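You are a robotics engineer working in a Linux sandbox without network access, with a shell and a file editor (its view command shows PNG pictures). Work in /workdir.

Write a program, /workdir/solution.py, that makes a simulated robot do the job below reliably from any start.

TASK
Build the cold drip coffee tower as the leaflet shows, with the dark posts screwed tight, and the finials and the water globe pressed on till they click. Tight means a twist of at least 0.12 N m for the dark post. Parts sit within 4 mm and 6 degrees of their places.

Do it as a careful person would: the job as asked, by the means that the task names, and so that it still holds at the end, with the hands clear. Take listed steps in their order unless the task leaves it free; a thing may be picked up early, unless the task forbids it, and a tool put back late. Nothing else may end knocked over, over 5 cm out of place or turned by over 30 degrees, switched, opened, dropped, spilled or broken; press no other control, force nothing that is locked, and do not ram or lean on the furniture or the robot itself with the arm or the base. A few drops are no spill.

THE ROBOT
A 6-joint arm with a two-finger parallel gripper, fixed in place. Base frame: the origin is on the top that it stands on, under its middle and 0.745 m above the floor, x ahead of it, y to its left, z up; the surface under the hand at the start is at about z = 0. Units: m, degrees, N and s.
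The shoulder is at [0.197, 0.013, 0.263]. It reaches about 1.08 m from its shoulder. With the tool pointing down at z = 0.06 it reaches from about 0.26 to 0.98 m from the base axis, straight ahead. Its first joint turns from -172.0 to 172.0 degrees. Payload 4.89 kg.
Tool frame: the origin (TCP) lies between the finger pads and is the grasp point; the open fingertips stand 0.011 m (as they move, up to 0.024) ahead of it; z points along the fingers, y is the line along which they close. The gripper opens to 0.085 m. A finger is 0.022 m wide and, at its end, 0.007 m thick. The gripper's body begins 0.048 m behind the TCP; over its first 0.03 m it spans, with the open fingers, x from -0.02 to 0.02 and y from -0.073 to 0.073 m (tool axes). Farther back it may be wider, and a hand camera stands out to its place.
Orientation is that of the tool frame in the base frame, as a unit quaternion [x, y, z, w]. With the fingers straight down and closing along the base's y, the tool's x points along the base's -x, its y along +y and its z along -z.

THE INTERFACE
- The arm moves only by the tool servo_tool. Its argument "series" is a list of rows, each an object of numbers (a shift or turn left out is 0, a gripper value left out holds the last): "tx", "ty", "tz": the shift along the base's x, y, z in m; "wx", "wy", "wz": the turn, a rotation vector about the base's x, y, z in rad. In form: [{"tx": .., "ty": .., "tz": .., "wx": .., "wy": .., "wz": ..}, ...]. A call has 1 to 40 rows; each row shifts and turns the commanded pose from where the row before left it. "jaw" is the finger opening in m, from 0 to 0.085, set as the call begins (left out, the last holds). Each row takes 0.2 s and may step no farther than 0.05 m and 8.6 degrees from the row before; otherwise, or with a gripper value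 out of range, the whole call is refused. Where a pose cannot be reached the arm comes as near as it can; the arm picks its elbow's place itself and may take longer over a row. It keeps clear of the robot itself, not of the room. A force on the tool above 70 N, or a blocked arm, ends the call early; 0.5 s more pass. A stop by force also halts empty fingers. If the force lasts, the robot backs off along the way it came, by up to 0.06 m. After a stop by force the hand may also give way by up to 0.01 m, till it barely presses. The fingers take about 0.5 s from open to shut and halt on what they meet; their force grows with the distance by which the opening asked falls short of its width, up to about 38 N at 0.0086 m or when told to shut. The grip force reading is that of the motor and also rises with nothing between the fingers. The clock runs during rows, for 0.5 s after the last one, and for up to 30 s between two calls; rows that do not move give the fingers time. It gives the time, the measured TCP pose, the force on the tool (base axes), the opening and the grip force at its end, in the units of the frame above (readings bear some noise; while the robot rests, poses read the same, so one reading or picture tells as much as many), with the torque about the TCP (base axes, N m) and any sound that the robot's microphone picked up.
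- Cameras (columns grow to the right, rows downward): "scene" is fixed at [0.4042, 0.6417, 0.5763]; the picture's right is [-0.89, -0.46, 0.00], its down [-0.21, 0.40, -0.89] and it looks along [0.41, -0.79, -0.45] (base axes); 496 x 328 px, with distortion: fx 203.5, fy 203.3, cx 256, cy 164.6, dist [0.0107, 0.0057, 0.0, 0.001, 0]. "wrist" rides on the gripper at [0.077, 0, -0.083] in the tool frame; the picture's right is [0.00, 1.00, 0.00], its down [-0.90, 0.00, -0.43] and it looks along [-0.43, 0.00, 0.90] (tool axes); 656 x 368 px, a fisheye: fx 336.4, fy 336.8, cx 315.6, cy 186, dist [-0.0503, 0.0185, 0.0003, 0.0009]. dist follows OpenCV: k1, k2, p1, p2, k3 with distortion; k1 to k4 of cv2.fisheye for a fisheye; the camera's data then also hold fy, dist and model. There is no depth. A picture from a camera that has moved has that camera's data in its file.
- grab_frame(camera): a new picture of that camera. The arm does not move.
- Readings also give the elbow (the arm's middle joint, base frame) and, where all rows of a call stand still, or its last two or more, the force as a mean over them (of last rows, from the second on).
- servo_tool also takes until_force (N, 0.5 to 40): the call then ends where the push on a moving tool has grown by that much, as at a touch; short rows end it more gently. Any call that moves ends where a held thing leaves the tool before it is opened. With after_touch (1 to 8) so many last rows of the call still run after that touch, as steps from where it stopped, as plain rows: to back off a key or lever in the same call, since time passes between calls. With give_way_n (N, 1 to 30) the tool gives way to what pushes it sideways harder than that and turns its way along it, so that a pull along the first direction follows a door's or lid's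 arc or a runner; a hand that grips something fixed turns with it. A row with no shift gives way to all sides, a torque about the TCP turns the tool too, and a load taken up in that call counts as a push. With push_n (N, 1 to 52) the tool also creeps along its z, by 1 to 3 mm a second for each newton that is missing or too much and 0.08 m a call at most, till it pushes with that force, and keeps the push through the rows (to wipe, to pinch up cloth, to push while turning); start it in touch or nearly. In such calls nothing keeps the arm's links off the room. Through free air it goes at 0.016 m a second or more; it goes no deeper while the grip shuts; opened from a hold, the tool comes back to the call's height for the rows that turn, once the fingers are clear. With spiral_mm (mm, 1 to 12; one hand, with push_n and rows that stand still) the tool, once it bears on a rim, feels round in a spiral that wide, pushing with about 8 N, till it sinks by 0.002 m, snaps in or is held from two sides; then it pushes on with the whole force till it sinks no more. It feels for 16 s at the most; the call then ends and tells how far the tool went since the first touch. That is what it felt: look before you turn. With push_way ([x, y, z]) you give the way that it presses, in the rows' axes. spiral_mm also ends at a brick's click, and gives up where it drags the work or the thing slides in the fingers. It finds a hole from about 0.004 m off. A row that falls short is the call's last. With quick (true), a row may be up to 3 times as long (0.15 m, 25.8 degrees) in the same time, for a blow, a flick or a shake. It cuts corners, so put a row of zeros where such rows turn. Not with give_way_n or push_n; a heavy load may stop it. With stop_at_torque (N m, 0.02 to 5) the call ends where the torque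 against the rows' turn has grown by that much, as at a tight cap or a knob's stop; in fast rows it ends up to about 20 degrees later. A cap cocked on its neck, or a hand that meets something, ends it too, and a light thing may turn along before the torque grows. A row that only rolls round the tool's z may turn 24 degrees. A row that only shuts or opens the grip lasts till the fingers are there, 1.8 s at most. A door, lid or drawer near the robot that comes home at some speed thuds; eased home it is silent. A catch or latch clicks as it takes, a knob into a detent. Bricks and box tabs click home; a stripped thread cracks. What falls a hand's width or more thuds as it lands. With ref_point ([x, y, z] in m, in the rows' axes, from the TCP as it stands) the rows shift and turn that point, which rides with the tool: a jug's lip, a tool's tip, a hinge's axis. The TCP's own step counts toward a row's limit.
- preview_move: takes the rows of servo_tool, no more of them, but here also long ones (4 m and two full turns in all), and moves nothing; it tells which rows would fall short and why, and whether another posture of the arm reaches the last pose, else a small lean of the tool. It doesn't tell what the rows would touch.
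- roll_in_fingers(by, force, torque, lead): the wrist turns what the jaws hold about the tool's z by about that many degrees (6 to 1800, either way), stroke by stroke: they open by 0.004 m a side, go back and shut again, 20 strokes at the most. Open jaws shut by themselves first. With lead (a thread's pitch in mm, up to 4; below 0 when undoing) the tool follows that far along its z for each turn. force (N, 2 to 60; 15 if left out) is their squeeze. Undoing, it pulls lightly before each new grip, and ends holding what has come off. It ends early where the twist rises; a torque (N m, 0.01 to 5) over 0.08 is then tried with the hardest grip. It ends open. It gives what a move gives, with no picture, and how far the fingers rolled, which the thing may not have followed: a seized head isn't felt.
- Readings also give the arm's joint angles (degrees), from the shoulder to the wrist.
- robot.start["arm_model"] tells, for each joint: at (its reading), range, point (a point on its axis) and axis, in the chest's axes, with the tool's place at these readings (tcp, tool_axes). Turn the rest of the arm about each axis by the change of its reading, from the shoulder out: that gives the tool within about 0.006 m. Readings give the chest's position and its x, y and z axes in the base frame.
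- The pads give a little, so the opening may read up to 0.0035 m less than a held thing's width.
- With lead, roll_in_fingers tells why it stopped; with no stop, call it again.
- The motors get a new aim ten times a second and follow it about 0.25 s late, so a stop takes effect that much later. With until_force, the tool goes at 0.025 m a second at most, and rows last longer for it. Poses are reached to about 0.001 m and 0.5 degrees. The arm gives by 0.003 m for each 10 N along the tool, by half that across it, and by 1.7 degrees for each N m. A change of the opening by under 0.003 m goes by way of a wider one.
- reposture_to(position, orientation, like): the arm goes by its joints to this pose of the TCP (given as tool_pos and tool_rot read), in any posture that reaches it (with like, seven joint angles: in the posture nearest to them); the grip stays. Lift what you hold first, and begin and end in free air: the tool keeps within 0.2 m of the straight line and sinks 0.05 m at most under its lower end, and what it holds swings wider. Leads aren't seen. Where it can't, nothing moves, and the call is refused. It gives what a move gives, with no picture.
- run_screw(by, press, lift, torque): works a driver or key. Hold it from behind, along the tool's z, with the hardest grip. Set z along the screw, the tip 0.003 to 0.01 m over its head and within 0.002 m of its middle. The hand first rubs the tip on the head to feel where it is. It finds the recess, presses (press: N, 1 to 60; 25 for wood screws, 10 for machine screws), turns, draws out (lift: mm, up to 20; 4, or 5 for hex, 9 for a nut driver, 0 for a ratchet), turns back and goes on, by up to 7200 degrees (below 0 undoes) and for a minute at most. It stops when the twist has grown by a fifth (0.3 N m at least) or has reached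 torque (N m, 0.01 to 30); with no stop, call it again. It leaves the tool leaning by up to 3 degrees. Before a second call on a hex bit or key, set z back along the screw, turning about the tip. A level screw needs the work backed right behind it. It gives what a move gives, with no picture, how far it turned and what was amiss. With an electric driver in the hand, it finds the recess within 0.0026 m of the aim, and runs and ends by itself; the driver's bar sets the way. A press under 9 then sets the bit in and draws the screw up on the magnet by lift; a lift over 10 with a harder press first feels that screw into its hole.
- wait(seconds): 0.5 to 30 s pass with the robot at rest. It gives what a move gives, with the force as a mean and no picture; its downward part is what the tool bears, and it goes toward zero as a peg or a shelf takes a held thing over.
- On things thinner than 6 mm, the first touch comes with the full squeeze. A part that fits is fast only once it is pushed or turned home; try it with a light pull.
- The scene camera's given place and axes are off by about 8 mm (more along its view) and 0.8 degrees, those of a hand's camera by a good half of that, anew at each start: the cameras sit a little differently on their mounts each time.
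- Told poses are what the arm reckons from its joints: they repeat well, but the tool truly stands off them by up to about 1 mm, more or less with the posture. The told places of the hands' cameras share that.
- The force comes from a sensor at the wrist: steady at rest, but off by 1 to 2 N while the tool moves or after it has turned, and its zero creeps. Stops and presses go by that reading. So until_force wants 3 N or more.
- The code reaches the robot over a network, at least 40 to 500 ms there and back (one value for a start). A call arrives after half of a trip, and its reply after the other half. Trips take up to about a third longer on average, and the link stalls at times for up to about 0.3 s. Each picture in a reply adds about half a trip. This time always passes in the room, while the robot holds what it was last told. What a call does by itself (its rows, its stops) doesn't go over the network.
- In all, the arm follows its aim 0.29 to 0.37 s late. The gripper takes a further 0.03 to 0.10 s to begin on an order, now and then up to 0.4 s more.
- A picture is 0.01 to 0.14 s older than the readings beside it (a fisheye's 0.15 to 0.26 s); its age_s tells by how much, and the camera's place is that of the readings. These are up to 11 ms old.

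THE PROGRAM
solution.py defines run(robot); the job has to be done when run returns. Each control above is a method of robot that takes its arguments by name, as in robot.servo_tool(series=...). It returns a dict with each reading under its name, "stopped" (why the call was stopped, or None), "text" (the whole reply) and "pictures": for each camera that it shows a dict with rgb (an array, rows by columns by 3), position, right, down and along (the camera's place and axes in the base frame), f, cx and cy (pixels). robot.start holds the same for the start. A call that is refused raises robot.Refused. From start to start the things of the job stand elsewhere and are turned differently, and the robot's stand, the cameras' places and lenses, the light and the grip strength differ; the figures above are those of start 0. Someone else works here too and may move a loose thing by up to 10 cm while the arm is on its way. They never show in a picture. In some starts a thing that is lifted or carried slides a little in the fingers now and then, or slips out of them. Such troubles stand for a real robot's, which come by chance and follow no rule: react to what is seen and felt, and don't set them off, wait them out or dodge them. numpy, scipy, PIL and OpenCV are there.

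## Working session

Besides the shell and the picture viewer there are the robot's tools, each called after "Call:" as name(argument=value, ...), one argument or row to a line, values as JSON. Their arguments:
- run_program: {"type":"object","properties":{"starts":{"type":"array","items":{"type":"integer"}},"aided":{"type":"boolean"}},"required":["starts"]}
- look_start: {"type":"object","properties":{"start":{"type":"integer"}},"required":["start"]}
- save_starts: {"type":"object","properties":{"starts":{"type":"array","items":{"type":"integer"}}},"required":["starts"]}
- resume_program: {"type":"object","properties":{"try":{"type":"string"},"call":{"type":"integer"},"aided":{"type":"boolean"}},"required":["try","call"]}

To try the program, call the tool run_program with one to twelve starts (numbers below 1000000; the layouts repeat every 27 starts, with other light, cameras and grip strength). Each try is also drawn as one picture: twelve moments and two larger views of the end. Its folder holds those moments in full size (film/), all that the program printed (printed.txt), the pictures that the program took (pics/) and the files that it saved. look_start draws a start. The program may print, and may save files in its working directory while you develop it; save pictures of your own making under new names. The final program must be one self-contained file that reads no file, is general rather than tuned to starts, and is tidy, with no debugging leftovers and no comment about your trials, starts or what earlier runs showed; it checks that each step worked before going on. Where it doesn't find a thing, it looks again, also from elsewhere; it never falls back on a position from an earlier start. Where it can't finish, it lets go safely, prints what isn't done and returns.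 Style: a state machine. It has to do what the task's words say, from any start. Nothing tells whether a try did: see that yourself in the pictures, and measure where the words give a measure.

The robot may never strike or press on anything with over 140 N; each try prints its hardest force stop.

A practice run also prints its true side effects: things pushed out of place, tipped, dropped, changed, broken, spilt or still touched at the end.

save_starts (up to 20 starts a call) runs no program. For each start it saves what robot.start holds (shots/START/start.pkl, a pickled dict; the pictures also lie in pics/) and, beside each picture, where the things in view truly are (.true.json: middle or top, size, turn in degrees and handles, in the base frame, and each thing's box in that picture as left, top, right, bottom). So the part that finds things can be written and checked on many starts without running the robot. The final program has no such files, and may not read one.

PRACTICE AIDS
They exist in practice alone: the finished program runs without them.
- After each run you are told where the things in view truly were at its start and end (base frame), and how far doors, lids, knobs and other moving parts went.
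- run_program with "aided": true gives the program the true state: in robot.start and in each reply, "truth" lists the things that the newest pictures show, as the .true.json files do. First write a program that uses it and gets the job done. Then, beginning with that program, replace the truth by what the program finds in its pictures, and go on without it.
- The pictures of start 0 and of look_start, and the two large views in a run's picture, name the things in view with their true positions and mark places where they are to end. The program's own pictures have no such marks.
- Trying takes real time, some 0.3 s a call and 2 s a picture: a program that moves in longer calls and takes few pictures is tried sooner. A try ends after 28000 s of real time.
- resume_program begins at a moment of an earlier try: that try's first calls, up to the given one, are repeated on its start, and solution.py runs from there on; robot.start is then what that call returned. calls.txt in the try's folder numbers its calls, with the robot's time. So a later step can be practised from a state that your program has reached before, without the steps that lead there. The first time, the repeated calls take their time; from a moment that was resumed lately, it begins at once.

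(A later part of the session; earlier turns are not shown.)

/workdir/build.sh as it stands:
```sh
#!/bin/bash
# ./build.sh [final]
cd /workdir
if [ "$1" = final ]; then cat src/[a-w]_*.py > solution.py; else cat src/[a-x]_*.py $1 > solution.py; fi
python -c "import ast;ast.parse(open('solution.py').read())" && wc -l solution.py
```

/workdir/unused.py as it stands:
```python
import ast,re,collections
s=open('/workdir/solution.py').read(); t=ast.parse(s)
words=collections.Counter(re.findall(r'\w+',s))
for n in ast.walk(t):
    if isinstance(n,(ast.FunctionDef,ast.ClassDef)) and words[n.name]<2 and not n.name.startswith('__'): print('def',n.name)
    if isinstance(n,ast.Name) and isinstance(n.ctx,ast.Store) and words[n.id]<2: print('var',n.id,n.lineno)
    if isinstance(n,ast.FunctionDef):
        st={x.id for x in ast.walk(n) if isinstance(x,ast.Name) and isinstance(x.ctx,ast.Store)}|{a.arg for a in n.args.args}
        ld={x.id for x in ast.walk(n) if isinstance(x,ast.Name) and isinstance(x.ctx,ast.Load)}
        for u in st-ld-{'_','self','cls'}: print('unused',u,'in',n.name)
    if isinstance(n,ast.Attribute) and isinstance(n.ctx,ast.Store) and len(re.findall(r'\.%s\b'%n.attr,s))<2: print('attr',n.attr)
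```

```bash
cd /workdir; cat src/a_geometry.py
```

```text
"""Builds the cold drip coffee tower with a six-joint arm and its wrist camera."""
import itertools
import re
from dataclasses import dataclass
from enum import Enum, auto

import cv2
import numpy as np
from scipy.optimize import least_squares
from scipy.sparse.csgraph import dijkstra
from scipy.spatial.transform import Rotation

MM = 0.001
UP = np.array([0.0, 0.0, 1.0])


# ---------------------------------------------------------------- geometry

def polar(degrees, length=1.0):
    """The level vector (or vectors) of that heading and length."""
    angle = np.radians(degrees)
    return np.stack([length * np.cos(angle), length * np.sin(angle), 0 * angle * length], -1)


def heading(vector):
    return np.degrees(np.arctan2(vector[..., 1], vector[..., 0]))


def wrap(degrees, period=360.0):
    return (degrees + period / 2) % period - period / 2


def unit(vector):
    return vector / (np.linalg.norm(vector, axis=-1, keepdims=True) + 1e-12)


def turn(axes, degrees):
    return Rotation.from_euler(axes, degrees, degrees=True).as_matrix()


class Pose:
    """A place p and a rotation matrix R."""

    def __init__(self, p=(0, 0, 0), R=np.eye(3)):
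        self.p = np.array(p, float)
        self.R = R

    def __matmul__(self, other):
        return Pose(self(other.p), self.R @ other.R)

    def __call__(self, points):
        return np.asarray(points) @ self.R.T + self.p

    def local(self, points):
        return (np.asarray(points) - self.p) @ self.R

    def inverse(self):
        return Pose(-self.p @ self.R, self.R.T)

    def shifted(self, shift):
        return Pose(self.p + shift, self.R)

    def twisted(self, twist, pivot):
        """Shifted by twist[:3] and turned by twist[3:] about the pivot."""
        R = Rotation.from_rotvec(twist[3:]).as_matrix()
        return Pose(pivot + R @ (self.p - pivot) + twist[:3], R @ self.R)

    def twist_to(self, goal):
        return np.r_[goal.p - self.p, Rotation.from_matrix(goal.R @ self.R.T).as_rotvec()]

    @property
    def yaw(self):
        return wrap(heading(self.R[:, 1]) - 90)

    @property
    def lean(self):
        return np.degrees(np.arccos(np.clip(self.R[2, 2], -1, 1)))


def standing(place, yaw=0.0):
    return Pose(place, turn('z', yaw))


def leaning(place, yaw, lean):
    """A pose whose z leans from the vertical toward that heading, and whose y stays level."""
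    return Pose(place, turn('ZY', [yaw, lean]))


def ray_hits(points, eye, cylinders):
    """Which points are hidden from the eye by upright cylinders (x, y, radius, bottom, top)."""
    x, y, radius, bottom, top = (column[:, None] for column in np.asarray(cylinders).T)
    way = eye - points + 1e-9
    dx, dy = points[:, 0] - x, points[:, 1] - y
    square = way[:, 0] ** 2 + way[:, 1] ** 2
    middle = -(dx * way[:, 0] + dy * way[:, 1]) / square
    spread = middle ** 2 - (dx ** 2 + dy ** 2 - radius ** 2) / square
    half = np.sqrt(np.maximum(spread, 0))
    low, high = (bottom - points[:, 2]) / way[:, 2], (top - points[:, 2]) / way[:, 2]
    enter = np.maximum(np.maximum(middle - half, np.minimum(low, high)), 0)
    leave = np.minimum(np.minimum(middle + half, np.maximum(low, high)), 1)
    return (leave > enter).any(0)


# ---------------------------------------------------------------- shapes
# An edge sample is a row of: point, tangent, the normals of the two faces that meet there, and
# whether the edge shows even where it is not on the outline. Sizes are given in mm.

def edge_rows(points, tangents, normal_a, normal_b, shows):
    columns = np.broadcast_arrays(points * MM, tangents, normal_a, normal_b)
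    rows = np.concatenate(columns, -1).reshape(-1, 12)
    return np.c_[rows, np.full(len(rows), shows)]


def round_of(radius):
    """Outward and tangent directions at even steps round a circle."""
    angles = np.linspace(0, 360, int(np.clip(4 * radius, 20, 180)), endpoint=False)
    return polar(angles), polar(angles + 90)


def rim(radius, height, at=(0, 0, 0), facing=UP):
    """A circle that shows on a surface: a crease, a lip or a change of colour."""
    out, along = round_of(radius)
    return edge_rows(radius * out + height * UP + at, along, facing, facing, True)


def turned(profile, at=(0, 0, 0)):
    """Edge samples of a solid of revolution; the profile holds (radius, height), from below."""
    corners = np.array([(0, profile[0][1]), *profile, (0, profile[-1][1])], float)
    steps = np.diff(corners, axis=0)
    normals = unit(steps[:, ::-1] * [1, -1])
    rows = []
    for (radius, height), before, after in zip(corners[1:-1], normals, normals[1:]):
        if before[0] * after[1] - before[1] * after[0] > 0:
            out, along = round_of(radius)
            rows.append(edge_rows(radius * out + height * UP + at, along,
                                  before[0] * out + before[1] * UP,
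                                  after[0] * out + after[1] * UP, False))
    angles = np.arange(0.0, 360, 5)
    for start, step, normal in zip(corners, steps, normals):
        count = int(abs(step[1]) / 1.5)
        for radius, height in start + np.outer((np.arange(count) + 0.5) / max(count, 1), step):
            rows.append(edge_rows(polar(angles, radius) + height * UP + at,
                                  unit(polar(angles, step[0]) + step[1] * UP),
                                  polar(angles - 2.5, normal[0]) + normal[1] * UP,
                                  polar(angles + 2.5, normal[0]) + normal[1] * UP, False))
    return np.vstack(rows)


def slab(outline, thickness):
    """Edge samples of a flat plate; the outline runs anticlockwise in short steps."""
    along = unit(np.roll(outline, -1, 0) - np.roll(outline, 1, 0))
    out = np.cross(along, UP)
    return np.vstack([edge_rows(outline + thickness * UP, along, UP, out, False),
                      edge_rows(outline, along, out, -UP, False)])


class Shape:
    """Edges to see a thing by, a hull of cylinders to keep clear of, and its profile."""

    def __init__(self, hull, profile=None, edges=(), clear=False, symmetry=0):
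        self.hull = np.array(hull, float) * MM
        self.edges = np.vstack([*edges, *([turned(profile)] if profile else [])])
        self.clear = clear
        self.symmetry = symmetry
        self.height = self.hull[:, 4].max()
        self.radius = (np.hypot(*self.hull[:, :2].T) + self.hull[:, 2]).max()
        self.core = [np.array([0, 0, min(r0, r1) - 0.5, z0 + 0.2, z1 - 0.2]) * MM
                     for (r0, z0), (r1, z1) in zip(profile or [], (profile or [])[1:])
                     if z1 - z0 > 0.5 and min(r0, r1) > 1]

    def contour(self, eye):
        """The points and tangents of the edges that show from the eye (all in own axes)."""
        sight = eye - self.edges[:, :3]
        a = np.einsum('ij,ij->i', sight, self.edges[:, 6:9]) > 0
        b = np.einsum('ij,ij->i', sight, self.edges[:, 9:12]) > 0
        marked = self.edges[:, 12] > 0
        seen = self.edges[(a != b) | marked & (a | self.clear)]
        if self.core:
            seen = seen[~ray_hits(seen[:, :3], eye, self.core) | (seen[:, 12] > 0) & self.clear]
        return seen[:, :3], seen[:, 3:6]


def stack(*layers):
    """A hull of coaxial cylinders from (radius, top) pairs."""
    bottoms = [0] + [top for _, top in layers]
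    return [(0, 0, radius, bottom, top) for (radius, top), bottom in zip(layers, bottoms)]


POST_CIRCLE = 64
THREAD_DEPTH = 4 * MM
CORNERS = (0.0, 120.0, 240.0)
PEGS = list(itertools.product((-60, 0, 60), (-30, 30)))


def three_armed_plate(hole):
    hub, half = 33.5, 12.8
    side = np.c_[np.arange(np.sqrt(hub ** 2 - half ** 2), POST_CIRCLE, 1.5)] * [1, 0, 0]
    root = np.degrees(np.arcsin(half / hub))
    arm = np.vstack([side - [0, half, 0],
                     polar(np.linspace(-90, 90, 27), half) + [POST_CIRCLE, 0, 0],
                     side[::-1] + [0, half, 0],
                     polar(np.linspace(root, 120 - root, 30)[1:-1], hub)])
    outline = np.vstack([arm @ turn('z', corner).T for corner in CORNERS])
    holes = [rim(4.6, 10, polar(corner, POST_CIRCLE)) for corner in CORNERS]
    hull = [(*polar(corner, reach)[:2], half + 1, 0, 10)
            for corner in CORNERS for reach in (38, 51, POST_CIRCLE)]
    return Shape(hull + stack((hub, 10)), edges=[slab(outline, 10), rim(hole, 10), *holes],
                 symmetry=120)


def traced(corners):
    """Points all round a polygon."""
    return np.vstack([np.linspace(a, b, 50, endpoint=False) for a, b in zip(corners, np.roll(corners, -1, 0))])


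def post_rack(length=167, width=106):
    corners = np.array([(-1, -1, 0), (1, -1, 0), (1, 1, 0), (-1, 1, 0)]) * [length / 2, width / 2, 0]
    hull = [(x, 0, 53, 0, 20) for x in (-30, 0, 30)]
    hull += [(x, y, radius, 0, top) for x, y in PEGS for radius, top in ((26, 20), (4, 36))]
    hull += [(x, y, 9, 0, 20) for x, y, _ in corners - 7 * np.sign(corners)]
    return Shape(hull, edges=[slab(traced(corners), 20)], symmetry=180)


def pegs_of(rack):
    """Where the feet of the posts stand on a rack."""
    return rack.pose([(x * MM, y * MM, 0.02) for x, y in PEGS])


def leaflet_board():
    """The outline of the leaflet's face, which leans back by 30 degrees."""
    corners = np.array([(-2.7, -210, 4.6), (-2.7, 210, 4.6), (-153, 210, 265.5), (-153, -210, 265.5)])
    outline = traced(corners)
    along, facing = unit(np.roll(outline, -1, 0) - outline), turn('y', 60) @ UP
    return Shape(stack((260, 266)), edges=[edge_rows(outline, along, facing, facing, True)])


def base_studs():
    spots = [polar(corner, POST_CIRCLE) for corner in CORNERS]
    return Shape([(x, y, 3, 24, 35) for x, y, _ in spots],
                 edges=[turned([(2.6, 24), (2.6, 33), (2, 35)], spot) for spot in spots], symmetry=120)


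SHAPES = {
    'base': Shape(stack((88, 24), (41, 27)), [(85.5, 0), (88, 6.5), (88, 20), (84, 24)],
                  [rim(38.2, 26.8), rim(41.2, 28.8)]),
    'studs': base_studs(),
    'rack': post_rack(),
    'board': leaflet_board(),
    'pedestal': Shape(stack((90, 330)), [(90, 0), (90, 330)]),
    'block': Shape(stack((26, 34)), [(26, 0), (26, 33.5)], [rim(8.2, 33.5)]),
    'dark post': Shape(stack((11.5, 92), (4, 118)),
                       [(11.2, 0), (11.1, 18), (10.2, 24), (11, 48), (10.1, 76), (11.1, 82), (11.1, 92),
                        (4, 92), (4, 117), (3.3, 118)]),
    'pale post': Shape(stack((9.5, 104), (4, 124)),
                       [(9.1, 0), (9.1, 20), (8.4, 26), (9.1, 52), (8.3, 88), (9.2, 94), (9.2, 104),
                        (4, 104), (4, 123), (3.3, 124)]),
    'carafe': Shape(stack((37, 52), (24, 82)),
                    [(34.8, 0), (36.8, 4), (36.8, 39), (21, 60), (22.7, 60), (22.7, 74.5), (22.5, 82)],
                    [rim(22.7, 74.5), rim(22.5, 82)], clear=True),
    'ring plate': three_armed_plate(18.7),
    'glass': Shape(stack((26, 70)), [(18, 0), (18, 8), (26.2, 8), (26, 70)], [rim(26, 70)], clear=True),
    'filter': Shape(stack((22, 5), (5, 49)),
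                    [(22, 4), (22, 4.8), (2.5, 4.8), (2.5, 35.2), (4.8, 35.2), (4.8, 46.5), (2.5, 49)]),
    'dish': Shape(stack((27, 17)), edges=[rim(27.2, 16.8), rim(20.8, 16.8)]),
    'valve plate': three_armed_plate(8),
    'finial': Shape(stack((9, 25)), [(8.8, 0), (8.8, 12.8), (7.4, 18), (4.5, 22), (1, 25)]),
    'valve': Shape(stack((7.5, 29), (14, 39), (8, 52)),
                   [(1.5, 0), (4.5, 9), (4.7, 12), (7.1, 16), (7.1, 30), (13.7, 30), (13.7, 39), (7.5, 39),
                    (8.5, 44), (6.5, 52)]),
    'globe': Shape(stack((20, 13), (42, 62), (26, 79)),
                   [(20, 0), (20, 13.2), (35, 22), (41.3, 37), (40, 48.2), (26, 62.5), (26.4, 79)],
                   [rim(26.4, 79)], clear=True),
    'lid': Shape(stack((28, 14), (9, 31)),
                 [(21, 0), (21, 6.7), (28, 6.7), (28, 9), (4.7, 14), (4.7, 20.5), (8.7, 20.5), (8.7, 27),
                  (6.2, 31)]),
}


@dataclass(eq=False)
class Thing:
    kind: str
    pose: Pose
    score: float = 1.0

    @property
    def shape(self):
        return SHAPES[self.kind]

    @property
    def middle(self):
        return self.pose(UP * self.shape.height / 2)

    @property
    def top(self):
        return self.pose(UP * self.shape.height)

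    @property
    def extent(self):
        return np.hypot(self.shape.radius, self.shape.height / 2)

    @property
    def lying(self):
        return self.pose.lean > 1

    def at(self, pose):
        return Thing(self.kind, pose)

    def distance(self, points):
        """The signed distance of points from the hull."""
        local = self.pose.local(points)[..., None, :]
        x, y, radius, bottom, top = self.shape.hull.T
        across = np.hypot(local[..., 0] - x, local[..., 1] - y) - radius
        along = np.maximum(bottom - local[..., 2], local[..., 2] - top)
        outside = np.hypot(np.maximum(across, 0), np.maximum(along, 0))
        return (outside + np.minimum(np.maximum(across, along), 0)).min(-1)


def box_distance(points, low, high):
    """The signed distance of points from the box between two corners."""
    beyond = np.maximum(low - points, points - high)
    return np.linalg.norm(np.maximum(beyond, 0), axis=-1) + np.minimum(beyond.max(-1), 0)


class Leaflet:
    """The leaflet on its prop, and the room's pillar, which stands somewhere behind it.

    Its pose is the middle of its front foot, with x to the front.
    """
    kind, extent = 'leaflet', 0.7
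    HALF_WIDTH, HEIGHT, SETBACK = 0.21, 0.2655, 0.153

    def __init__(self, pose):
        self.pose = pose
        self.middle = pose((-0.2, 0, 0.4))

    def distance(self, points):
        local = self.pose.local(points)
        x, y, z = np.moveaxis(local, -1, 0)
        slope = np.arctan2(self.HEIGHT, self.SETBACK)
        faces = (np.abs(x + self.SETBACK) - self.SETBACK) * np.sin(slope) + z * np.cos(slope)
        tent = np.max([faces, np.abs(y) - self.HALF_WIDTH, z - self.HEIGHT], axis=0) - 0.002
        return np.minimum(tent, box_distance(local, (-0.33, -0.13, 0), (-0.22, 0.13, 1.2)))


class Mounting:
    """The robot's own mounting plate, and the mast on it, from which the arm keeps well away."""
    middle, extent = np.array([0, -0.05, 0.4]), 0.6

    def distance(self, points):
        return np.minimum(box_distance(points, (-0.11, -0.21, 0), (0.157, 0.137, 0.1)),
                          box_distance(points, (-0.15, -0.23, 0), (-0.03, -0.11, 1.2)))
```

```bash
cd /workdir; cat src/b_vision.py
```

```text
# ---------------------------------------------------------------- vision

CAMERA_MOUNT = Pose((0.077, 0, -0.0828),
                    np.array([(0, 1, 0), (-0.9026, 0, -0.4305), (-0.4305, 0, 0.9026)]).T)
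SEE_THROUGH = ('leaflet', 'rack', 'clutter')


def on_table(along, across):
    """A place given along and across the table, which runs aslant in front of the robot."""
    return polar(-45, along) + polar(45, across)


def sample(image, pixels):
    """The image's values at these pixels, interpolated; zero outside it."""
    flat = np.asarray(pixels, np.float32).reshape(-1, 2)
    padded = np.resize(flat, (-(-max(len(flat), 1) // 512), 512, 2))
    values = cv2.remap(image, padded, None, cv2.INTER_LINEAR).reshape(-1, *image.shape[2:])
    return values[:len(flat)].reshape(np.shape(pixels)[:-1] + image.shape[2:])


def fingertip_advance(width):
    """How far the fingertips stand ahead of the TCP at that opening."""
    return 0.011 + 0.057 * (np.sqrt(1 - ((width / 2 - 0.0055) / 0.057) ** 2) - np.cos(np.radians(40)))


def edge_tensor(colour):
    """The colour gradient's structure tensor (xx, xy, yy), with hue weighing more than shade."""
    grey = colour.mean(2, keepdims=True)
    image = cv2.GaussianBlur(grey + 2 * (colour - grey), (0, 0), 0.7)
    dx = cv2.Scharr(image, -1, 1, 0) / 32
    dy = cv2.Scharr(image, -1, 0, 1) / 32
    return np.dstack([(dx * dx).mean(2), (dx * dy).mean(2), (dy * dy).mean(2)])


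def edge_field(tensor, faint=0.025):
    """Edge strength from 0 to 1, as a vector of twice the edge normal's angle."""
    xx, xy, yy = np.moveaxis(tensor, 2, 0)
    return np.dstack([xx - yy, 2 * xy]) / (xx + yy + faint ** 2)[..., None]


def camera_pose(picture):
    left, _, right = np.linalg.svd(np.array([picture[axis] for axis in ('right', 'down', 'along')]).T)
    return Pose(picture['position'], left @ right)


class View:
    """A wrist picture with its camera, the tool's pose and the opening when it was taken."""

    def __init__(self, picture, width, correction=Pose(), mount=CAMERA_MOUNT):
        self.told = camera_pose(picture)
        self.tool = self.told @ mount.inverse()
        self.focal = np.array([picture['f'], picture['fy']])
        self.centre = np.array([picture['cx'], picture['cy']])
        self.lens = np.r_[picture['dist'][::-1], 1]
        self.width = width
        self.rgb = picture['rgb']
        self.correct(correction)
        self.white = 255 / self.table_colour()
        self.colour = self.rgb * (self.white / 255)
        self.tensor = edge_tensor(self.colour)
        self.edges = edge_field(self.tensor)
        self.soft_edges = cv2.GaussianBlur(self.edges, (0, 0), 2)

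    def correct(self, correction):
        """Applies the measured error of the camera's mount, and masks the fingers anew."""
        self.camera = self.told @ correction
        self.free = np.zeros(self.rgb.shape[:2], np.float32)
        self.free[3:-3, 3:-3] = 1
        tip, pad = fingertip_advance(self.width), self.width / 2
        blocks = [(0.012, -0.0005, 0.009, 0.001, -0.04), (0.012, 0.002, 0.017, -0.018, -0.04),
                  (0.021, -0.002, 0.032, -0.035, -0.06)]
        for side, (half, inner, outer, front, back) in itertools.product((-1, 1), blocks):
            box = itertools.product((-half, half), (side * (pad + inner), side * (pad + outer)),
                                    (tip + front, tip + back))
            self.mask(self.tool(list(box)))

    def mask(self, points):
        """Leaves out the part of the picture that these points span."""
        cv2.fillConvexPoly(self.free, cv2.convexHull(self.project(points).round().astype(np.int32)), 0)

    def table_colour(self):
        """The middling near-grey colour along the middle of the table."""
        spots = self.project(on_table(*np.mgrid[0:1:0.008, 0.2:0.45:0.008]))
        pixels = np.float32(sample(self.rgb, spots[sample(self.free, spots) > 0.99])) + 1
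        greyish = pixels[np.ptp(np.log(pixels), axis=1) < 0.35]
        return np.median(greyish, axis=0) if len(greyish) > 20 else np.float32([140, 140, 140])

    def project(self, points, camera=None):
        local = (camera or self.camera).local(points)
        off_axis = np.hypot(local[..., 0], local[..., 1]) + 1e-12
        angle = np.minimum(np.arctan2(off_axis, local[..., 2]), 1.6)
        scale = angle * np.polyval(self.lens, angle ** 2) / off_axis
        return local[..., :2] * scale[..., None] * self.focal + self.centre

    def sight(self, pixels):
        """The directions of these pixels' rays, in the camera's axes."""
        flat = (pixels - self.centre) / self.focal
        angle = bent = np.linalg.norm(flat, axis=-1, keepdims=True)
        for _ in range(6):
            angle = bent / np.polyval(self.lens, angle ** 2)
        return np.concatenate([unit(flat) * np.sin(angle), np.cos(angle)], -1)

    def outline(self, thing, others=()):
        """The edge points of a thing that this view should show, with their normals in it."""
        eye = self.camera.p
        points, tangents = thing.shape.contour(thing.pose.local(eye))
        points, tangents = thing.pose(points), tangents @ thing.pose.R.T
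        pixels = self.project(points)
        along = self.project(points + MM * tangents) - pixels
        shown = sample(self.free, pixels) > 0.99
        sight = unit(thing.middle - eye)
        for other in others:
            aside = np.linalg.norm(np.cross(other.middle - eye, sight))
            if other is not thing and shown.any() and aside < other.extent + thing.extent:
                hull = other.shape.hull + np.array([0, 0, 1.5, 1, 0]) * MM
                shown[shown] = ~ray_hits(other.pose.local(points[shown]), other.pose.local(eye), hull)
        return points[shown], unit(along[shown])[:, ::-1] * [1, -1]

    def agreement(self, pixels, normals, edges=None):
        """From -1 to 1: how well an edge with that normal shows at each pixel."""
        doubled = np.stack([normals[:, 0] ** 2 - normals[:, 1] ** 2, 2 * normals[:, 0] * normals[:, 1]], -1)
        return (sample(self.edges if edges is None else edges, pixels) * doubled).sum(-1)

    def match(self, thing, edges=None):
        """How well a thing's outline lies on the picture's edges."""
        points, normals = self.outline(thing)
        return self.agreement(self.project(points), normals, edges).sum() / max(len(points), 12)

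    def nearest_edges(self, pixels, normals, reach):
        """The distance along each normal to the likeliest edge, and that edge's weight."""
        steps = np.arange(-reach - 1, reach + 1.01, 0.5)
        tensors = sample(self.tensor, pixels[:, None] + steps[:, None] * normals[:, None])
        nx, ny = normals.T[:, :, None]
        slope = np.sqrt(np.maximum(tensors[..., 0] * nx * nx + 2 * tensors[..., 1] * nx * ny
                                   + tensors[..., 2] * ny * ny, 0))
        before, here, after = slope[:, :-4], slope[:, 2:-2], slope[:, 4:]
        peaks = (here >= slope[:, 1:-3]) & (here > slope[:, 3:-1]) & (2 * here > before + after)
        best = np.argmax(peaks * here * np.exp(-(steps[2:-2] / reach) ** 2), axis=1)
        before, here, after, found = (a[np.arange(len(best)), best] for a in (before, here, after, peaks))
        fine = np.clip(0.5 * (after - before) / np.maximum(2 * here - before - after, 1e-6), -0.5, 0.5)
        offsets = steps[2:-2][best] + fine
        weights = self.agreement(pixels + offsets[:, None] * normals, normals)
        return offsets, found * np.maximum(weights, 0) ** 2


def freedoms(axes=np.eye(3), **spreads):
    """The ways a pose may be off, as twists of one spread: x, y, z in mm, rx, ry, rz in degrees."""
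    twists = np.zeros((len(spreads), 6))
    for twist, (name, spread) in zip(twists, spreads.items()):
        axis = axes[:, 'xyz'.index(name[-1])]
        twist[:] = np.r_[0 * axis, np.radians(spread) * axis] if name[0] == 'r' else np.r_[spread * MM * axis, 0 * axis]
    return twists


@dataclass
class Fit:
    motion: Pose
    score: float
    points: int


def fit(things, views, twists, others=(), pivot=None):
    """The motion, of up to some 2.5 spreads along the twists, that lays things on the views' edges."""
    pivot = things[0].middle if pivot is None else pivot
    others = [other for other in others if other not in things and other.kind not in SEE_THROUGH]

    def linearise(amounts):
        motion = Pose().twisted(amounts @ twists, pivot)
        moved = [thing.at(motion @ thing.pose) for thing in things]
        for view in views:
            outlines = [view.outline(thing, [*others, *moved]) for thing in moved]
            points, normals = (np.vstack(part) for part in zip(*outlines))
            pixels = view.project(points)
            moves = twists[:, None, :3] + np.cross(twists[:, None, 3:], points - motion(pivot))
            yield view, pixels, normals, (view.project(points + 0.01 * moves) - pixels) / 0.01

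    amounts = np.zeros(len(twists))
    seen = [entry for entry in linearise(amounts) if len(entry[1])]
    if sum(len(entry[1]) for entry in seen) < 12:
        return Fit(Pose(), 0.0, 0)

    swing = np.max([np.linalg.norm(slopes, axis=2).mean(1) for *_, slopes in seen], axis=0)
    counts = np.ceil(2.5 * swing / 1.5)
    while np.prod(2 * counts + 1) > 6000:
        counts[np.argmax(counts)] -= 1
    trials = np.stack(np.meshgrid(*[np.linspace(-2.5, 2.5, 2 * int(n) + 1) for n in counts]), -1)
    trials = trials.reshape(-1, len(twists))
    blur = float(np.clip(np.max(2.5 * swing / counts) / 2, 0.7, 3))
    total, used = 0, 0
    for view, pixels, normals, slopes in seen:
        some = slice(None, None, 1 + len(pixels) // 100)
        moved = pixels[some] + np.tensordot(trials, slopes[:, some], 1)
        total = total + view.agreement(moved, normals[some], cv2.GaussianBlur(view.edges, (0, 0), blur)).sum(1)
        used += moved.shape[1]
    amounts = trials[np.argmax(total / used - 0.008 * (trials ** 2).sum(1))]

    for reach in (2 * blur + 1.5, 3.0, 2.5, 2.0, 2.0, 1.5):
        normal, pull = np.eye(len(twists)), -amounts
        for view, pixels, normals, slopes in linearise(amounts):
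            if len(pixels):
                offsets, weights = view.nearest_edges(pixels, normals, reach)
                rows = (slopes * normals).sum(2)
                weighted = rows * weights / (1 + (2.5 * offsets / reach) ** 2) / 3
                normal, pull = normal + weighted @ rows.T, pull + weighted @ offsets
        amounts = amounts + np.linalg.solve(normal, pull)
    marks = np.concatenate([view.agreement(pixels, normals) for view, pixels, normals, _ in linearise(amounts)])
    return Fit(Pose().twisted(amounts @ twists, pivot), float(marks.sum() / max(len(marks), 12)), len(marks))


def nearest_views(views, place, count=5):
    """The views that show a place from closest by."""
    return sorted(views, key=lambda view: np.linalg.norm(view.camera.p - place)
                  - sample(view.free, view.project(place)))[:count]


def locate(thing, views, others, spread):
    """The fit of a thing on the table that may be off by a few times the spread (mm)."""
    turning = {'rz': min(spread + 1, 4)} if thing.shape.symmetry else {}
    if thing.lying:
        turning = {'rz': np.degrees(0.8 * spread * MM / thing.extent)}
    return fit([thing], nearest_views(views, thing.middle), freedoms(x=spread, y=spread, **turning), others)


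def follow_load(load, view, doubtful):
    """The load as it sits in the fingers now: it may have slid down there, or even turned."""
    held = load.at(view.tool @ load.pose)
    lowered = max((held.at(held.pose.shifted(-drop * MM * UP)) for drop in range(-4, 18)), key=view.match)
    best = fit([lowered], [view], freedoms(z=0.5))
    pose, to_beat = best.motion @ lowered.pose, best.score + (0.03 if doubtful else 0.08) + 4 / max(best.points, 1)
    if np.linalg.norm(pose.p - held.pose.p) < 1.5 * MM:
        pose = held.pose
    axes = turn('z', view.tool.yaw)
    ways = [freedoms(axes, x=1.5, z=2.5, ry=5), freedoms(axes, x=0.7, y=1, z=1.5, rz=6)]
    for start, twists in itertools.product((lowered, held), ways if load.shape.symmetry else ways[:1]):
        askew = fit([start], [view], twists, pivot=view.tool((0, 0, fingertip_advance(view.width) - 0.005)))
        if askew.score > to_beat:
            pose, to_beat = askew.motion @ start.pose, askew.score
    return load.at(view.tool.inverse() @ pose)


def measure_mount(views, thing):
    """The error of the camera's mount, from spots that several views share.

    These tell little of the camera's height, so that is set by a thing that stands on the table.
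    """
    sift = cv2.SIFT_create(contrastThreshold=0.02, enable_precise_upscale=True)
    features = []
    for view in views:
        spots, marks = sift.detectAndCompute(cv2.cvtColor(view.rgb, cv2.COLOR_RGB2GRAY),
                                             cv2.erode(view.free, np.ones((9, 9))).astype(np.uint8))
        if len(spots) > 1:
            features.append((view.told, view.sight(np.array([spot.pt for spot in spots])), marks))
    pairs = []
    for (told_a, rays_a, marks_a), (told_b, rays_b, marks_b) in itertools.combinations(features, 2):
        matches = np.array([(best.queryIdx, best.trainIdx) for best, second
                            in cv2.BFMatcher().knnMatch(marks_a, marks_b, k=2)
                            if best.distance < 0.7 * second.distance]).reshape(-1, 2).astype(int)
        pairs.append((told_a, rays_a[matches[:, 0]], told_b, rays_b[matches[:, 1]]))

    def correction(error, depth):
        """Shifts the camera along the tool's axes (mm) and turns it (mrad)."""
        return Pose(np.r_[error[:2], depth] * MM @ CAMERA_MOUNT.R,
                    Rotation.from_rotvec(error[2:] * MM).as_matrix())

    def misses(error, depth):
        result, mount = [error / 30], correction(error, depth)
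        for told_a, rays_a, told_b, rays_b in pairs:
            a, b = told_a @ mount, told_b @ mount
            u, v, between = rays_a @ a.R.T, rays_b @ b.R.T, unit(b.p - a.p)
            plane_u, plane_v = np.cross(between, u), np.cross(between, v)
            result.append((plane_u * v).sum(1) / np.sqrt((plane_u ** 2 + plane_v ** 2).sum(1))
                          * views[0].focal[0])
        return np.concatenate(result)

    error, depth = np.zeros(5), 0.0
    for scale, spread in ((2.0, 5), (0.5, 2), (0.3, 1), (0.3, 1)):
        error = least_squares(misses, error, loss='cauchy', f_scale=scale, args=(depth,)).x
        for view in views:
            view.correct(correction(error, depth))
        pose = fit([thing], views, freedoms(x=spread, y=spread, z=spread, rz=2)).motion @ thing.pose
        depth += pose.p[2] / MM
        thing = thing.at(pose.shifted(-pose.p[2] * UP))
    return correction(error, depth)
```

```bash
cd /workdir; cat src/c_finding.py; python unused.py; awk 'length>120{print FILENAME": "FNR}' src/[a-w]_*.py
```

```text
# ---------------------------------------------------------------- finding things

# Mean and spread of log(red / green), log(green / blue) and log(green), against the table.
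COLOURS = {
    'table': ((0.0, 0.0, -0.1), (0.04, 0.05, 0.35)),
    'brown': ((0.29, 0.2, -0.5), (0.08, 0.11, 0.4)),
    'orange': ((0.39, 0.42, 0.0), (0.06, 0.1, 0.25)),
    'brass': ((0.22, 0.63, -0.2), (0.09, 0.18, 0.55)),
    'pale': ((0.14, 0.32, 0.15), (0.06, 0.1, 0.3)),
    'cream': ((0.07, 0.25, 0.38), (0.07, 0.08, 0.25)),
    'white': ((-0.04, -0.04, 0.5), (0.06, 0.07, 0.22)),
    'clear': ((-0.09, -0.03, 0.2), (0.05, 0.06, 0.2)),
    'paper': ((0.0, 0.03, 0.35), (0.05, 0.06, 0.2)),
}

# The colour of each kind of thing, and the height (mm) at which it is looked for.
LOOKS = {
    'base': ('brown', 22), 'rack': ('pale', 18), 'block': ('cream', 30),
    'ring plate': ('brown', 8), 'valve plate': ('orange', 8), 'lid': ('brown', 8),
    'dark post': ('brown', 60), 'pale post': ('pale', 70),
    'carafe': ('clear', 25), 'glass': ('clear', 35), 'globe': ('clear', 37),
    'filter': ('white', 4), 'dish': ('white', 15), 'finial': ('brass', 10), 'valve': ('brass', 34),
}

# The same for a patch by which a round part is found however it lies.
MARKS = {**{kind: LOOKS[kind] for kind in ('lid', 'carafe', 'glass', 'globe', 'filter', 'finial', 'valve')},
         'dark post': ('brass', 105), 'pale post': ('brass', 114)}


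def support(points, things):
    """The distance of points from the table or the nearest of these things."""
    return np.concatenate([np.min([batch[..., 2], *(thing.distance(batch) for thing in things)], axis=0)
                           for batch in np.array_split(points, 1 + points.size // 60000)])


def settle(guess, views, others):
    """Fits a round part in all ways; it is taken to stand or lie level where that fits about as well."""
    thing, swing = guess, np.degrees(1.5 * MM / guess.extent)
    for scale in (1.3, 0.7):
        found = fit([thing], views, scale * freedoms(thing.pose.R, x=1.2, y=1.2, z=2, rx=swing, ry=swing), others)
        thing = thing.at(found.motion @ thing.pose)
    yaw, lean = heading(thing.pose.R[:, 2]), thing.pose.lean
    level = leaning((0, 0, 0), yaw, 90 * round(lean / 90))
    level = thing.at(level.shifted(thing.middle - thing.at(level).middle))
    level.pose = level.pose.shifted(-support(level.pose(level.shape.edges[:, :3]), others).min() * UP)
    flat = locate(level, views, others, 1.5)
    if flat.score > found.score - 0.03:
        return Thing(thing.kind, flat.motion @ level.pose, flat.score)
    return Thing(thing.kind, leaning(thing.pose.p, yaw, lean), found.score - 0.03)


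class Chart:
    """Views laid over each other on level planes, to find things by colour and outline."""
    STEP = 0.002
    CORNER = np.array([0.16, -0.7, 0.0])
    SIZE = (500, 590)

    def __init__(self, views):
        self.views = views
        self.places = self.CORNER + np.dstack([*np.indices(self.SIZE), np.zeros(self.SIZE)]) * self.STEP
        self.logs = [np.log(cv2.GaussianBlur(view.colour, (0, 0), 0.8) + 0.02) for view in views]

    def likeness(self, colour):
        """For each view, how like the colour each pixel looks, given that bright channels are clipped."""
        (red, blue, level), spread = np.float32(COLOURS[colour])
        tint, images = np.float32([red, 0, -blue]), []
        for logs, view in zip(self.logs, self.views):
            clipped = logs > np.log(0.96 * view.white + 0.02)
            shades = logs - tint
            shades[clipped.all(2)] = np.maximum(shades[clipped.all(2)], level)
            shades = np.where(clipped, shades.max(2, keepdims=True), shades)
            misses = np.dstack([np.diff(shades, axis=2), shades[..., 1] - level]) / spread
            images.append(np.exp(-(misses ** 2).sum(2) / 3) * view.free)
        return images

    def layers(self, colour, height):
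        """For each view: how like the colour the plane at that height looks, and where it shows."""
        pixels = [view.project(self.places + height * UP).astype(np.float32) for view in self.views]
        return [np.array([cv2.remap(image, at, None, cv2.INTER_LINEAR) for image, at in zip(images, pixels)])
                for images in (self.likeness(colour), [view.free for view in self.views])]

    def plane(self, colour, height):
        likeness, shown = self.layers(colour, height)
        return likeness.sum(0) / np.maximum(shown.sum(0), 2)

    def distances(self, thing, height):
        return thing.distance(self.places[::2, ::2] + height * UP).repeat(2, 0).repeat(2, 1)

    def offsets(self, reach):
        count = int(reach / self.STEP)
        return np.dstack([*np.mgrid[-count:count + 1, -count:count + 1], np.zeros((2 * count + 1,) * 2)]) * self.STEP

    def peaks(self, plane, patterns, count, apart):
        """The best places for any of the (inside, around) patterns: (match, place, pattern)."""
        matches = np.array([cv2.filter2D(plane, -1, np.float32(inside / inside.sum() - around / around.sum()))
                            for inside, around in patterns])
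        best = matches.max(0)
        for _ in range(count):
            cell = np.unravel_index(best.argmax(), best.shape)
            yield float(best[cell]), self.places[cell], matches[:, cell[0], cell[1]].argmax()
            cv2.circle(best, (int(cell[1]), int(cell[0])), int(apart / self.STEP), -1, -1)

    def leaflet(self):
        yaws = np.arange(20.0, 71, 2)
        patterns = []
        for yaw in yaws:
            x, y, _ = np.moveaxis(self.offsets(0.25) @ turn('z', yaw), 2, 0)
            inside = (x < 0) & (x > -0.016) & (np.abs(y) < Leaflet.HALF_WIDTH)
            in_front = (x > 0) & (x < 0.016) & (np.abs(y) < Leaflet.HALF_WIDTH)
            beside = (x < 0) & (x > -0.03) & (np.abs(np.abs(y) - Leaflet.HALF_WIDTH - 0.018) < 0.012)
            patterns.append((inside, in_front | beside))
        plane = self.plane('paper', 0.002) - 0.5 * self.plane('table', 0.002)
        guesses = [standing(place, yaws[pattern]) for _, place, pattern in self.peaks(plane, patterns, 3, 0.06)]
        board = max(map(self.lay_board, guesses), key=lambda board: board.score)
        return Leaflet(board.pose) if board.score > 0.45 else None

    def lay_board(self, pose):
        """The leaflet's face on the edges near a pose, which may be far off along its foot."""
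        board = Thing('board', pose)
        for spread in (8, 4, 2):
            shifts = np.outer(np.arange(-3, 3, 0.1) * spread ** 2 * MM, board.pose.R[:, 1])
            board = max((board.at(board.pose.shifted(shift)) for shift in shifts),
                        key=lambda slid: sum(view.match(slid, view.soft_edges) for view in self.views))
            found = fit([board], self.views, freedoms(x=spread, y=spread, rz=spread / 6))
            board = Thing('board', found.motion @ board.pose, found.score)
        return board

    def upright(self, kind, count, known):
        """Where things of a kind may stand, each with a score."""
        shape, (colour, height) = SHAPES[kind], LOOKS[kind]
        poses = [standing((0, 0, 0), yaw) for yaw in np.arange(0, shape.symmetry or 1, 10)]
        offsets = self.offsets(shape.radius + 0.014)
        gaps = [Thing(kind, pose).distance(offsets + height * MM * UP) for pose in poses]
        patterns = [(gap < 0, (gap > 0.003) & (gap < 0.012)) for gap in gaps]
        plane = self.plane(colour, height * MM)
        for thing in known:
            plane[self.distances(thing, height * MM) < 0.002] = 0
        peaks = self.peaks(plane, patterns, count + 3 + 8 * shape.clear, np.clip(1.3 * shape.radius, 0.02, 0.045))
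        guesses = [(match, poses[pattern].shifted(place)) for match, place, pattern in peaks]
        for rack in [thing for thing in known if thing.kind == 'rack' and 'post' in kind]:
            guesses += [(0.7 * self.at(plane, peg), standing(peg)) for peg in pegs_of(rack)]
        spreads = (10, 3) if shape.clear or kind == 'rack' else (3,)
        for match, pose in guesses:
            if match > 0.05:
                thing = Thing(kind, pose)
                for spread in spreads:
                    found = locate(thing, self.views, known, spread)
                    thing = Thing(kind, found.motion @ thing.pose, found.score + min(match, 0.5))
                yield thing

    def agreed(self, images, points):
        """The mean of the views' images at these points, without the view that speaks most for each."""
        pixels = [view.project(points) for view in self.views]
        values = np.array([sample(image, at) for image, at in zip(images, pixels)])
        shown = sum(sample(view.free, at) for view, at in zip(self.views, pixels))
        return (values.sum(0) - values.max(0)) / np.maximum(shown - 1, 1.5)

    def patches(self, colour, radius, count, known, site):
        """Points in space where the views agree on a patch of that colour and size, and how well."""
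        images, points = [], []
        for view, image in zip(self.views, self.likeness(colour)):
            size = view.focal[0] * radius / view.camera.p[2]
            image = cv2.GaussianBlur(image, (0, 0), 0.6 * size) - 0.7 * cv2.GaussianBlur(image, (0, 0), 2 * size)
            tops = np.argwhere((image > 0.08) & (image == cv2.dilate(image, np.ones((5, 5)))))
            rays = view.sight(tops[:, ::-1]) @ view.camera.R.T
            rays = rays[rays[:, 2] < -0.4]
            points += [view.camera.p + rays * (height - view.camera.p[2]) / rays[:, 2:]
                       for height in np.arange(0.004, 0.17, 0.002)]
            images.append(image)
        points = np.vstack(points)
        points = points[(support(points, known) > 0.006) & (points[:, 0] > 0.22)]
        matches = self.agreed(images, points)
        ranks = matches * np.exp(-np.linalg.norm(points - site, axis=1) / 0.4)
        for _ in range(count):
            if ranks.max(initial=0) > 0.04:
                best = ranks.argmax()
                ranks[np.linalg.norm(points - points[best], axis=1) < radius + 0.008] = 0
                yield matches[best], points[best]

    def tumbled(self, kind, count, known, site):
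        """Where round parts of a kind may have come to rest, in any attitude, each with a score."""
        shape, (colour, height) = SHAPES[kind], MARKS[kind]
        step = np.clip(np.degrees(5 / max(height, shape.height / MM - height)), 3, 18)
        leans = np.linspace(0, 180, 2 * round(90 / step) + 1)
        rings = 1 + (360 * np.sin(np.radians(leans)) / step).astype(int)
        axes = np.array([turn('ZY', [yaw, lean]) for lean, ring in zip(leans, rings)
                         for yaw in np.linspace(0, 360, ring, endpoint=False)])
        skin = np.einsum('nij,kj->nki', axes, shape.edges[::1 + len(shape.edges) // 150, :3])
        body = axes[:, None, :, 2] * np.linspace(0.15, 0.7, 5)[:, None] * shape.height
        radius = max(r for *_, r, bottom, top in shape.hull if bottom <= height * MM <= top)
        likeness = self.likeness(LOOKS[kind][0])
        for match, point in self.patches(colour, radius, count + 4, known, site):
            feet, views = point - axes[:, :, 2] * height * MM, nearest_views(self.views, point, 4)
            near = [thing for thing in known if thing.kind != 'clutter' and thing.distance(point) < shape.height]
            gaps = support(feet[:, None] + skin, near).min(1)
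            feet -= gaps[:, None] * UP
            tints = self.agreed(likeness, feet[:, None] + body).mean(1)
            likely = [index for index in np.argsort(-tints) if abs(gaps[index]) < 0.008][:400]
            guesses = [Thing(kind, Pose(feet[index], axes[index])) for index in likely]
            guesses.sort(key=lambda guess: -sum(view.match(guess, view.soft_edges) for view in views))
            for _ in range(4):
                if guesses:
                    best = guesses[0]
                    guesses = [guess for guess in guesses if guess.pose.R[:, 2] @ best.pose.R[:, 2] < 0.9]
                    thing = settle(best, views, near)
                    unlikely = shape.clear and thing.pose.lean > 150
                    yield Thing(kind, thing.pose, thing.score + min(match + 0.15, 0.47) - 0.15 * unlikely)

    def choose(self, wanted, known, doubted, site, clutter):
        """The likeliest things for a list of kinds, no two in one place.

        Doubted things may be where they were thought to be; after a mishap, parts may have tumbled.
        """
        wanted, offers, found = list(wanted), [], []
        for thing in doubted:
            again = locate(thing, self.views, known, 2)
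            offers.append(Thing(thing.kind, again.motion @ thing.pose, again.score + 0.3))
        for kind in sorted(set(wanted)):
            offers += self.upright(kind, wanted.count(kind), known)
            if site is not None and kind in MARKS:
                offers += self.tumbled(kind, wanted.count(kind), known + [clutter], site)
        for thing in sorted(offers, key=lambda thing: -thing.score):
            apart = all(min(other.distance(thing.middle), thing.distance(other.middle)) > 0.003
                        for other in found)
            taken = any(other.distance(thing.middle) < 0.002 or np.linalg.norm(other.top - thing.middle) < 0.016
                        or other.distance(thing.pose.p) < -0.002
                        for other in known if other.kind in LOOKS and other.kind != 'rack')
            if thing.kind in wanted and thing.score > 0.75 and apart and not taken:
                wanted.remove(thing.kind)
                found.append(thing)
        return found

    @classmethod
    def at(cls, image, points):
        """The values of a chart's image under these points."""
        cells = np.round((points - cls.CORNER)[..., :2] / cls.STEP).astype(int)
        return image[np.clip(cells[..., 0], 0, cls.SIZE[0] - 1), np.clip(cells[..., 1], 0, cls.SIZE[1] - 1)]

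    def ground(self, known):
        """How far each place lies inside the table's usable part, and the unknown things on it."""
        likeness, shown = self.layers('table', 0.0)
        usable = cv2.medianBlur(likeness.max(0), 5) > 0.5
        apart = np.min([self.distances(thing, 0.005) - 0.075 * (thing.kind == 'rack') for thing in known], axis=0)
        odd = cv2.morphologyEx(np.uint8(~usable), cv2.MORPH_OPEN, np.ones((6, 6)))
        _, labels, stats, _ = cv2.connectedComponentsWithStats(odd)
        areas, taken = stats[:, 4] * self.STEP ** 2, np.zeros(self.SIZE, bool)
        for label in np.flatnonzero((areas > 0.0005) & (areas < 0.1)):
            cells = (labels == label) & (shown.sum(0) > 0.99)
            if cells.any() and (areas[label] > 0.024 or apart[cells].min() > 0.005):
                taken |= cells & (apart > 0.02)
        for thing in known:
            usable |= self.distances(thing, 0.005) < 0.012
        inside, outside = (cv2.distanceTransform(np.uint8(cells), cv2.DIST_L2, 5) * self.STEP
                           for cells in (usable, ~taken))
        return inside, Clutter(np.clip(outside - 0.012, 0, 1))


class Clutter:
    """Whatever else stands on the table, as a chart of the distance from it and a supposed height."""
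    kind, middle, extent = 'clutter', np.zeros(3), 2.0

    def __init__(self, gaps):
        self.gaps, self.height = gaps, 0.1

    def distance(self, points):
        across, above = Chart.at(self.gaps, points), points[..., 2] - self.height
        return np.where(across > 0, np.hypot(across, np.maximum(above, 0)), above)
def calibrate
def inspect
def approach
def carry
def park
def set_down
def release
def check
def recover
unused s in first
```

```bash
cd /workdir; ./build.sh; df -h . | tail -1; du -sh runs
```

```text
2257 solution.py
/dev/vda        252G   11G   71G  13% /
8.9G	runs
```

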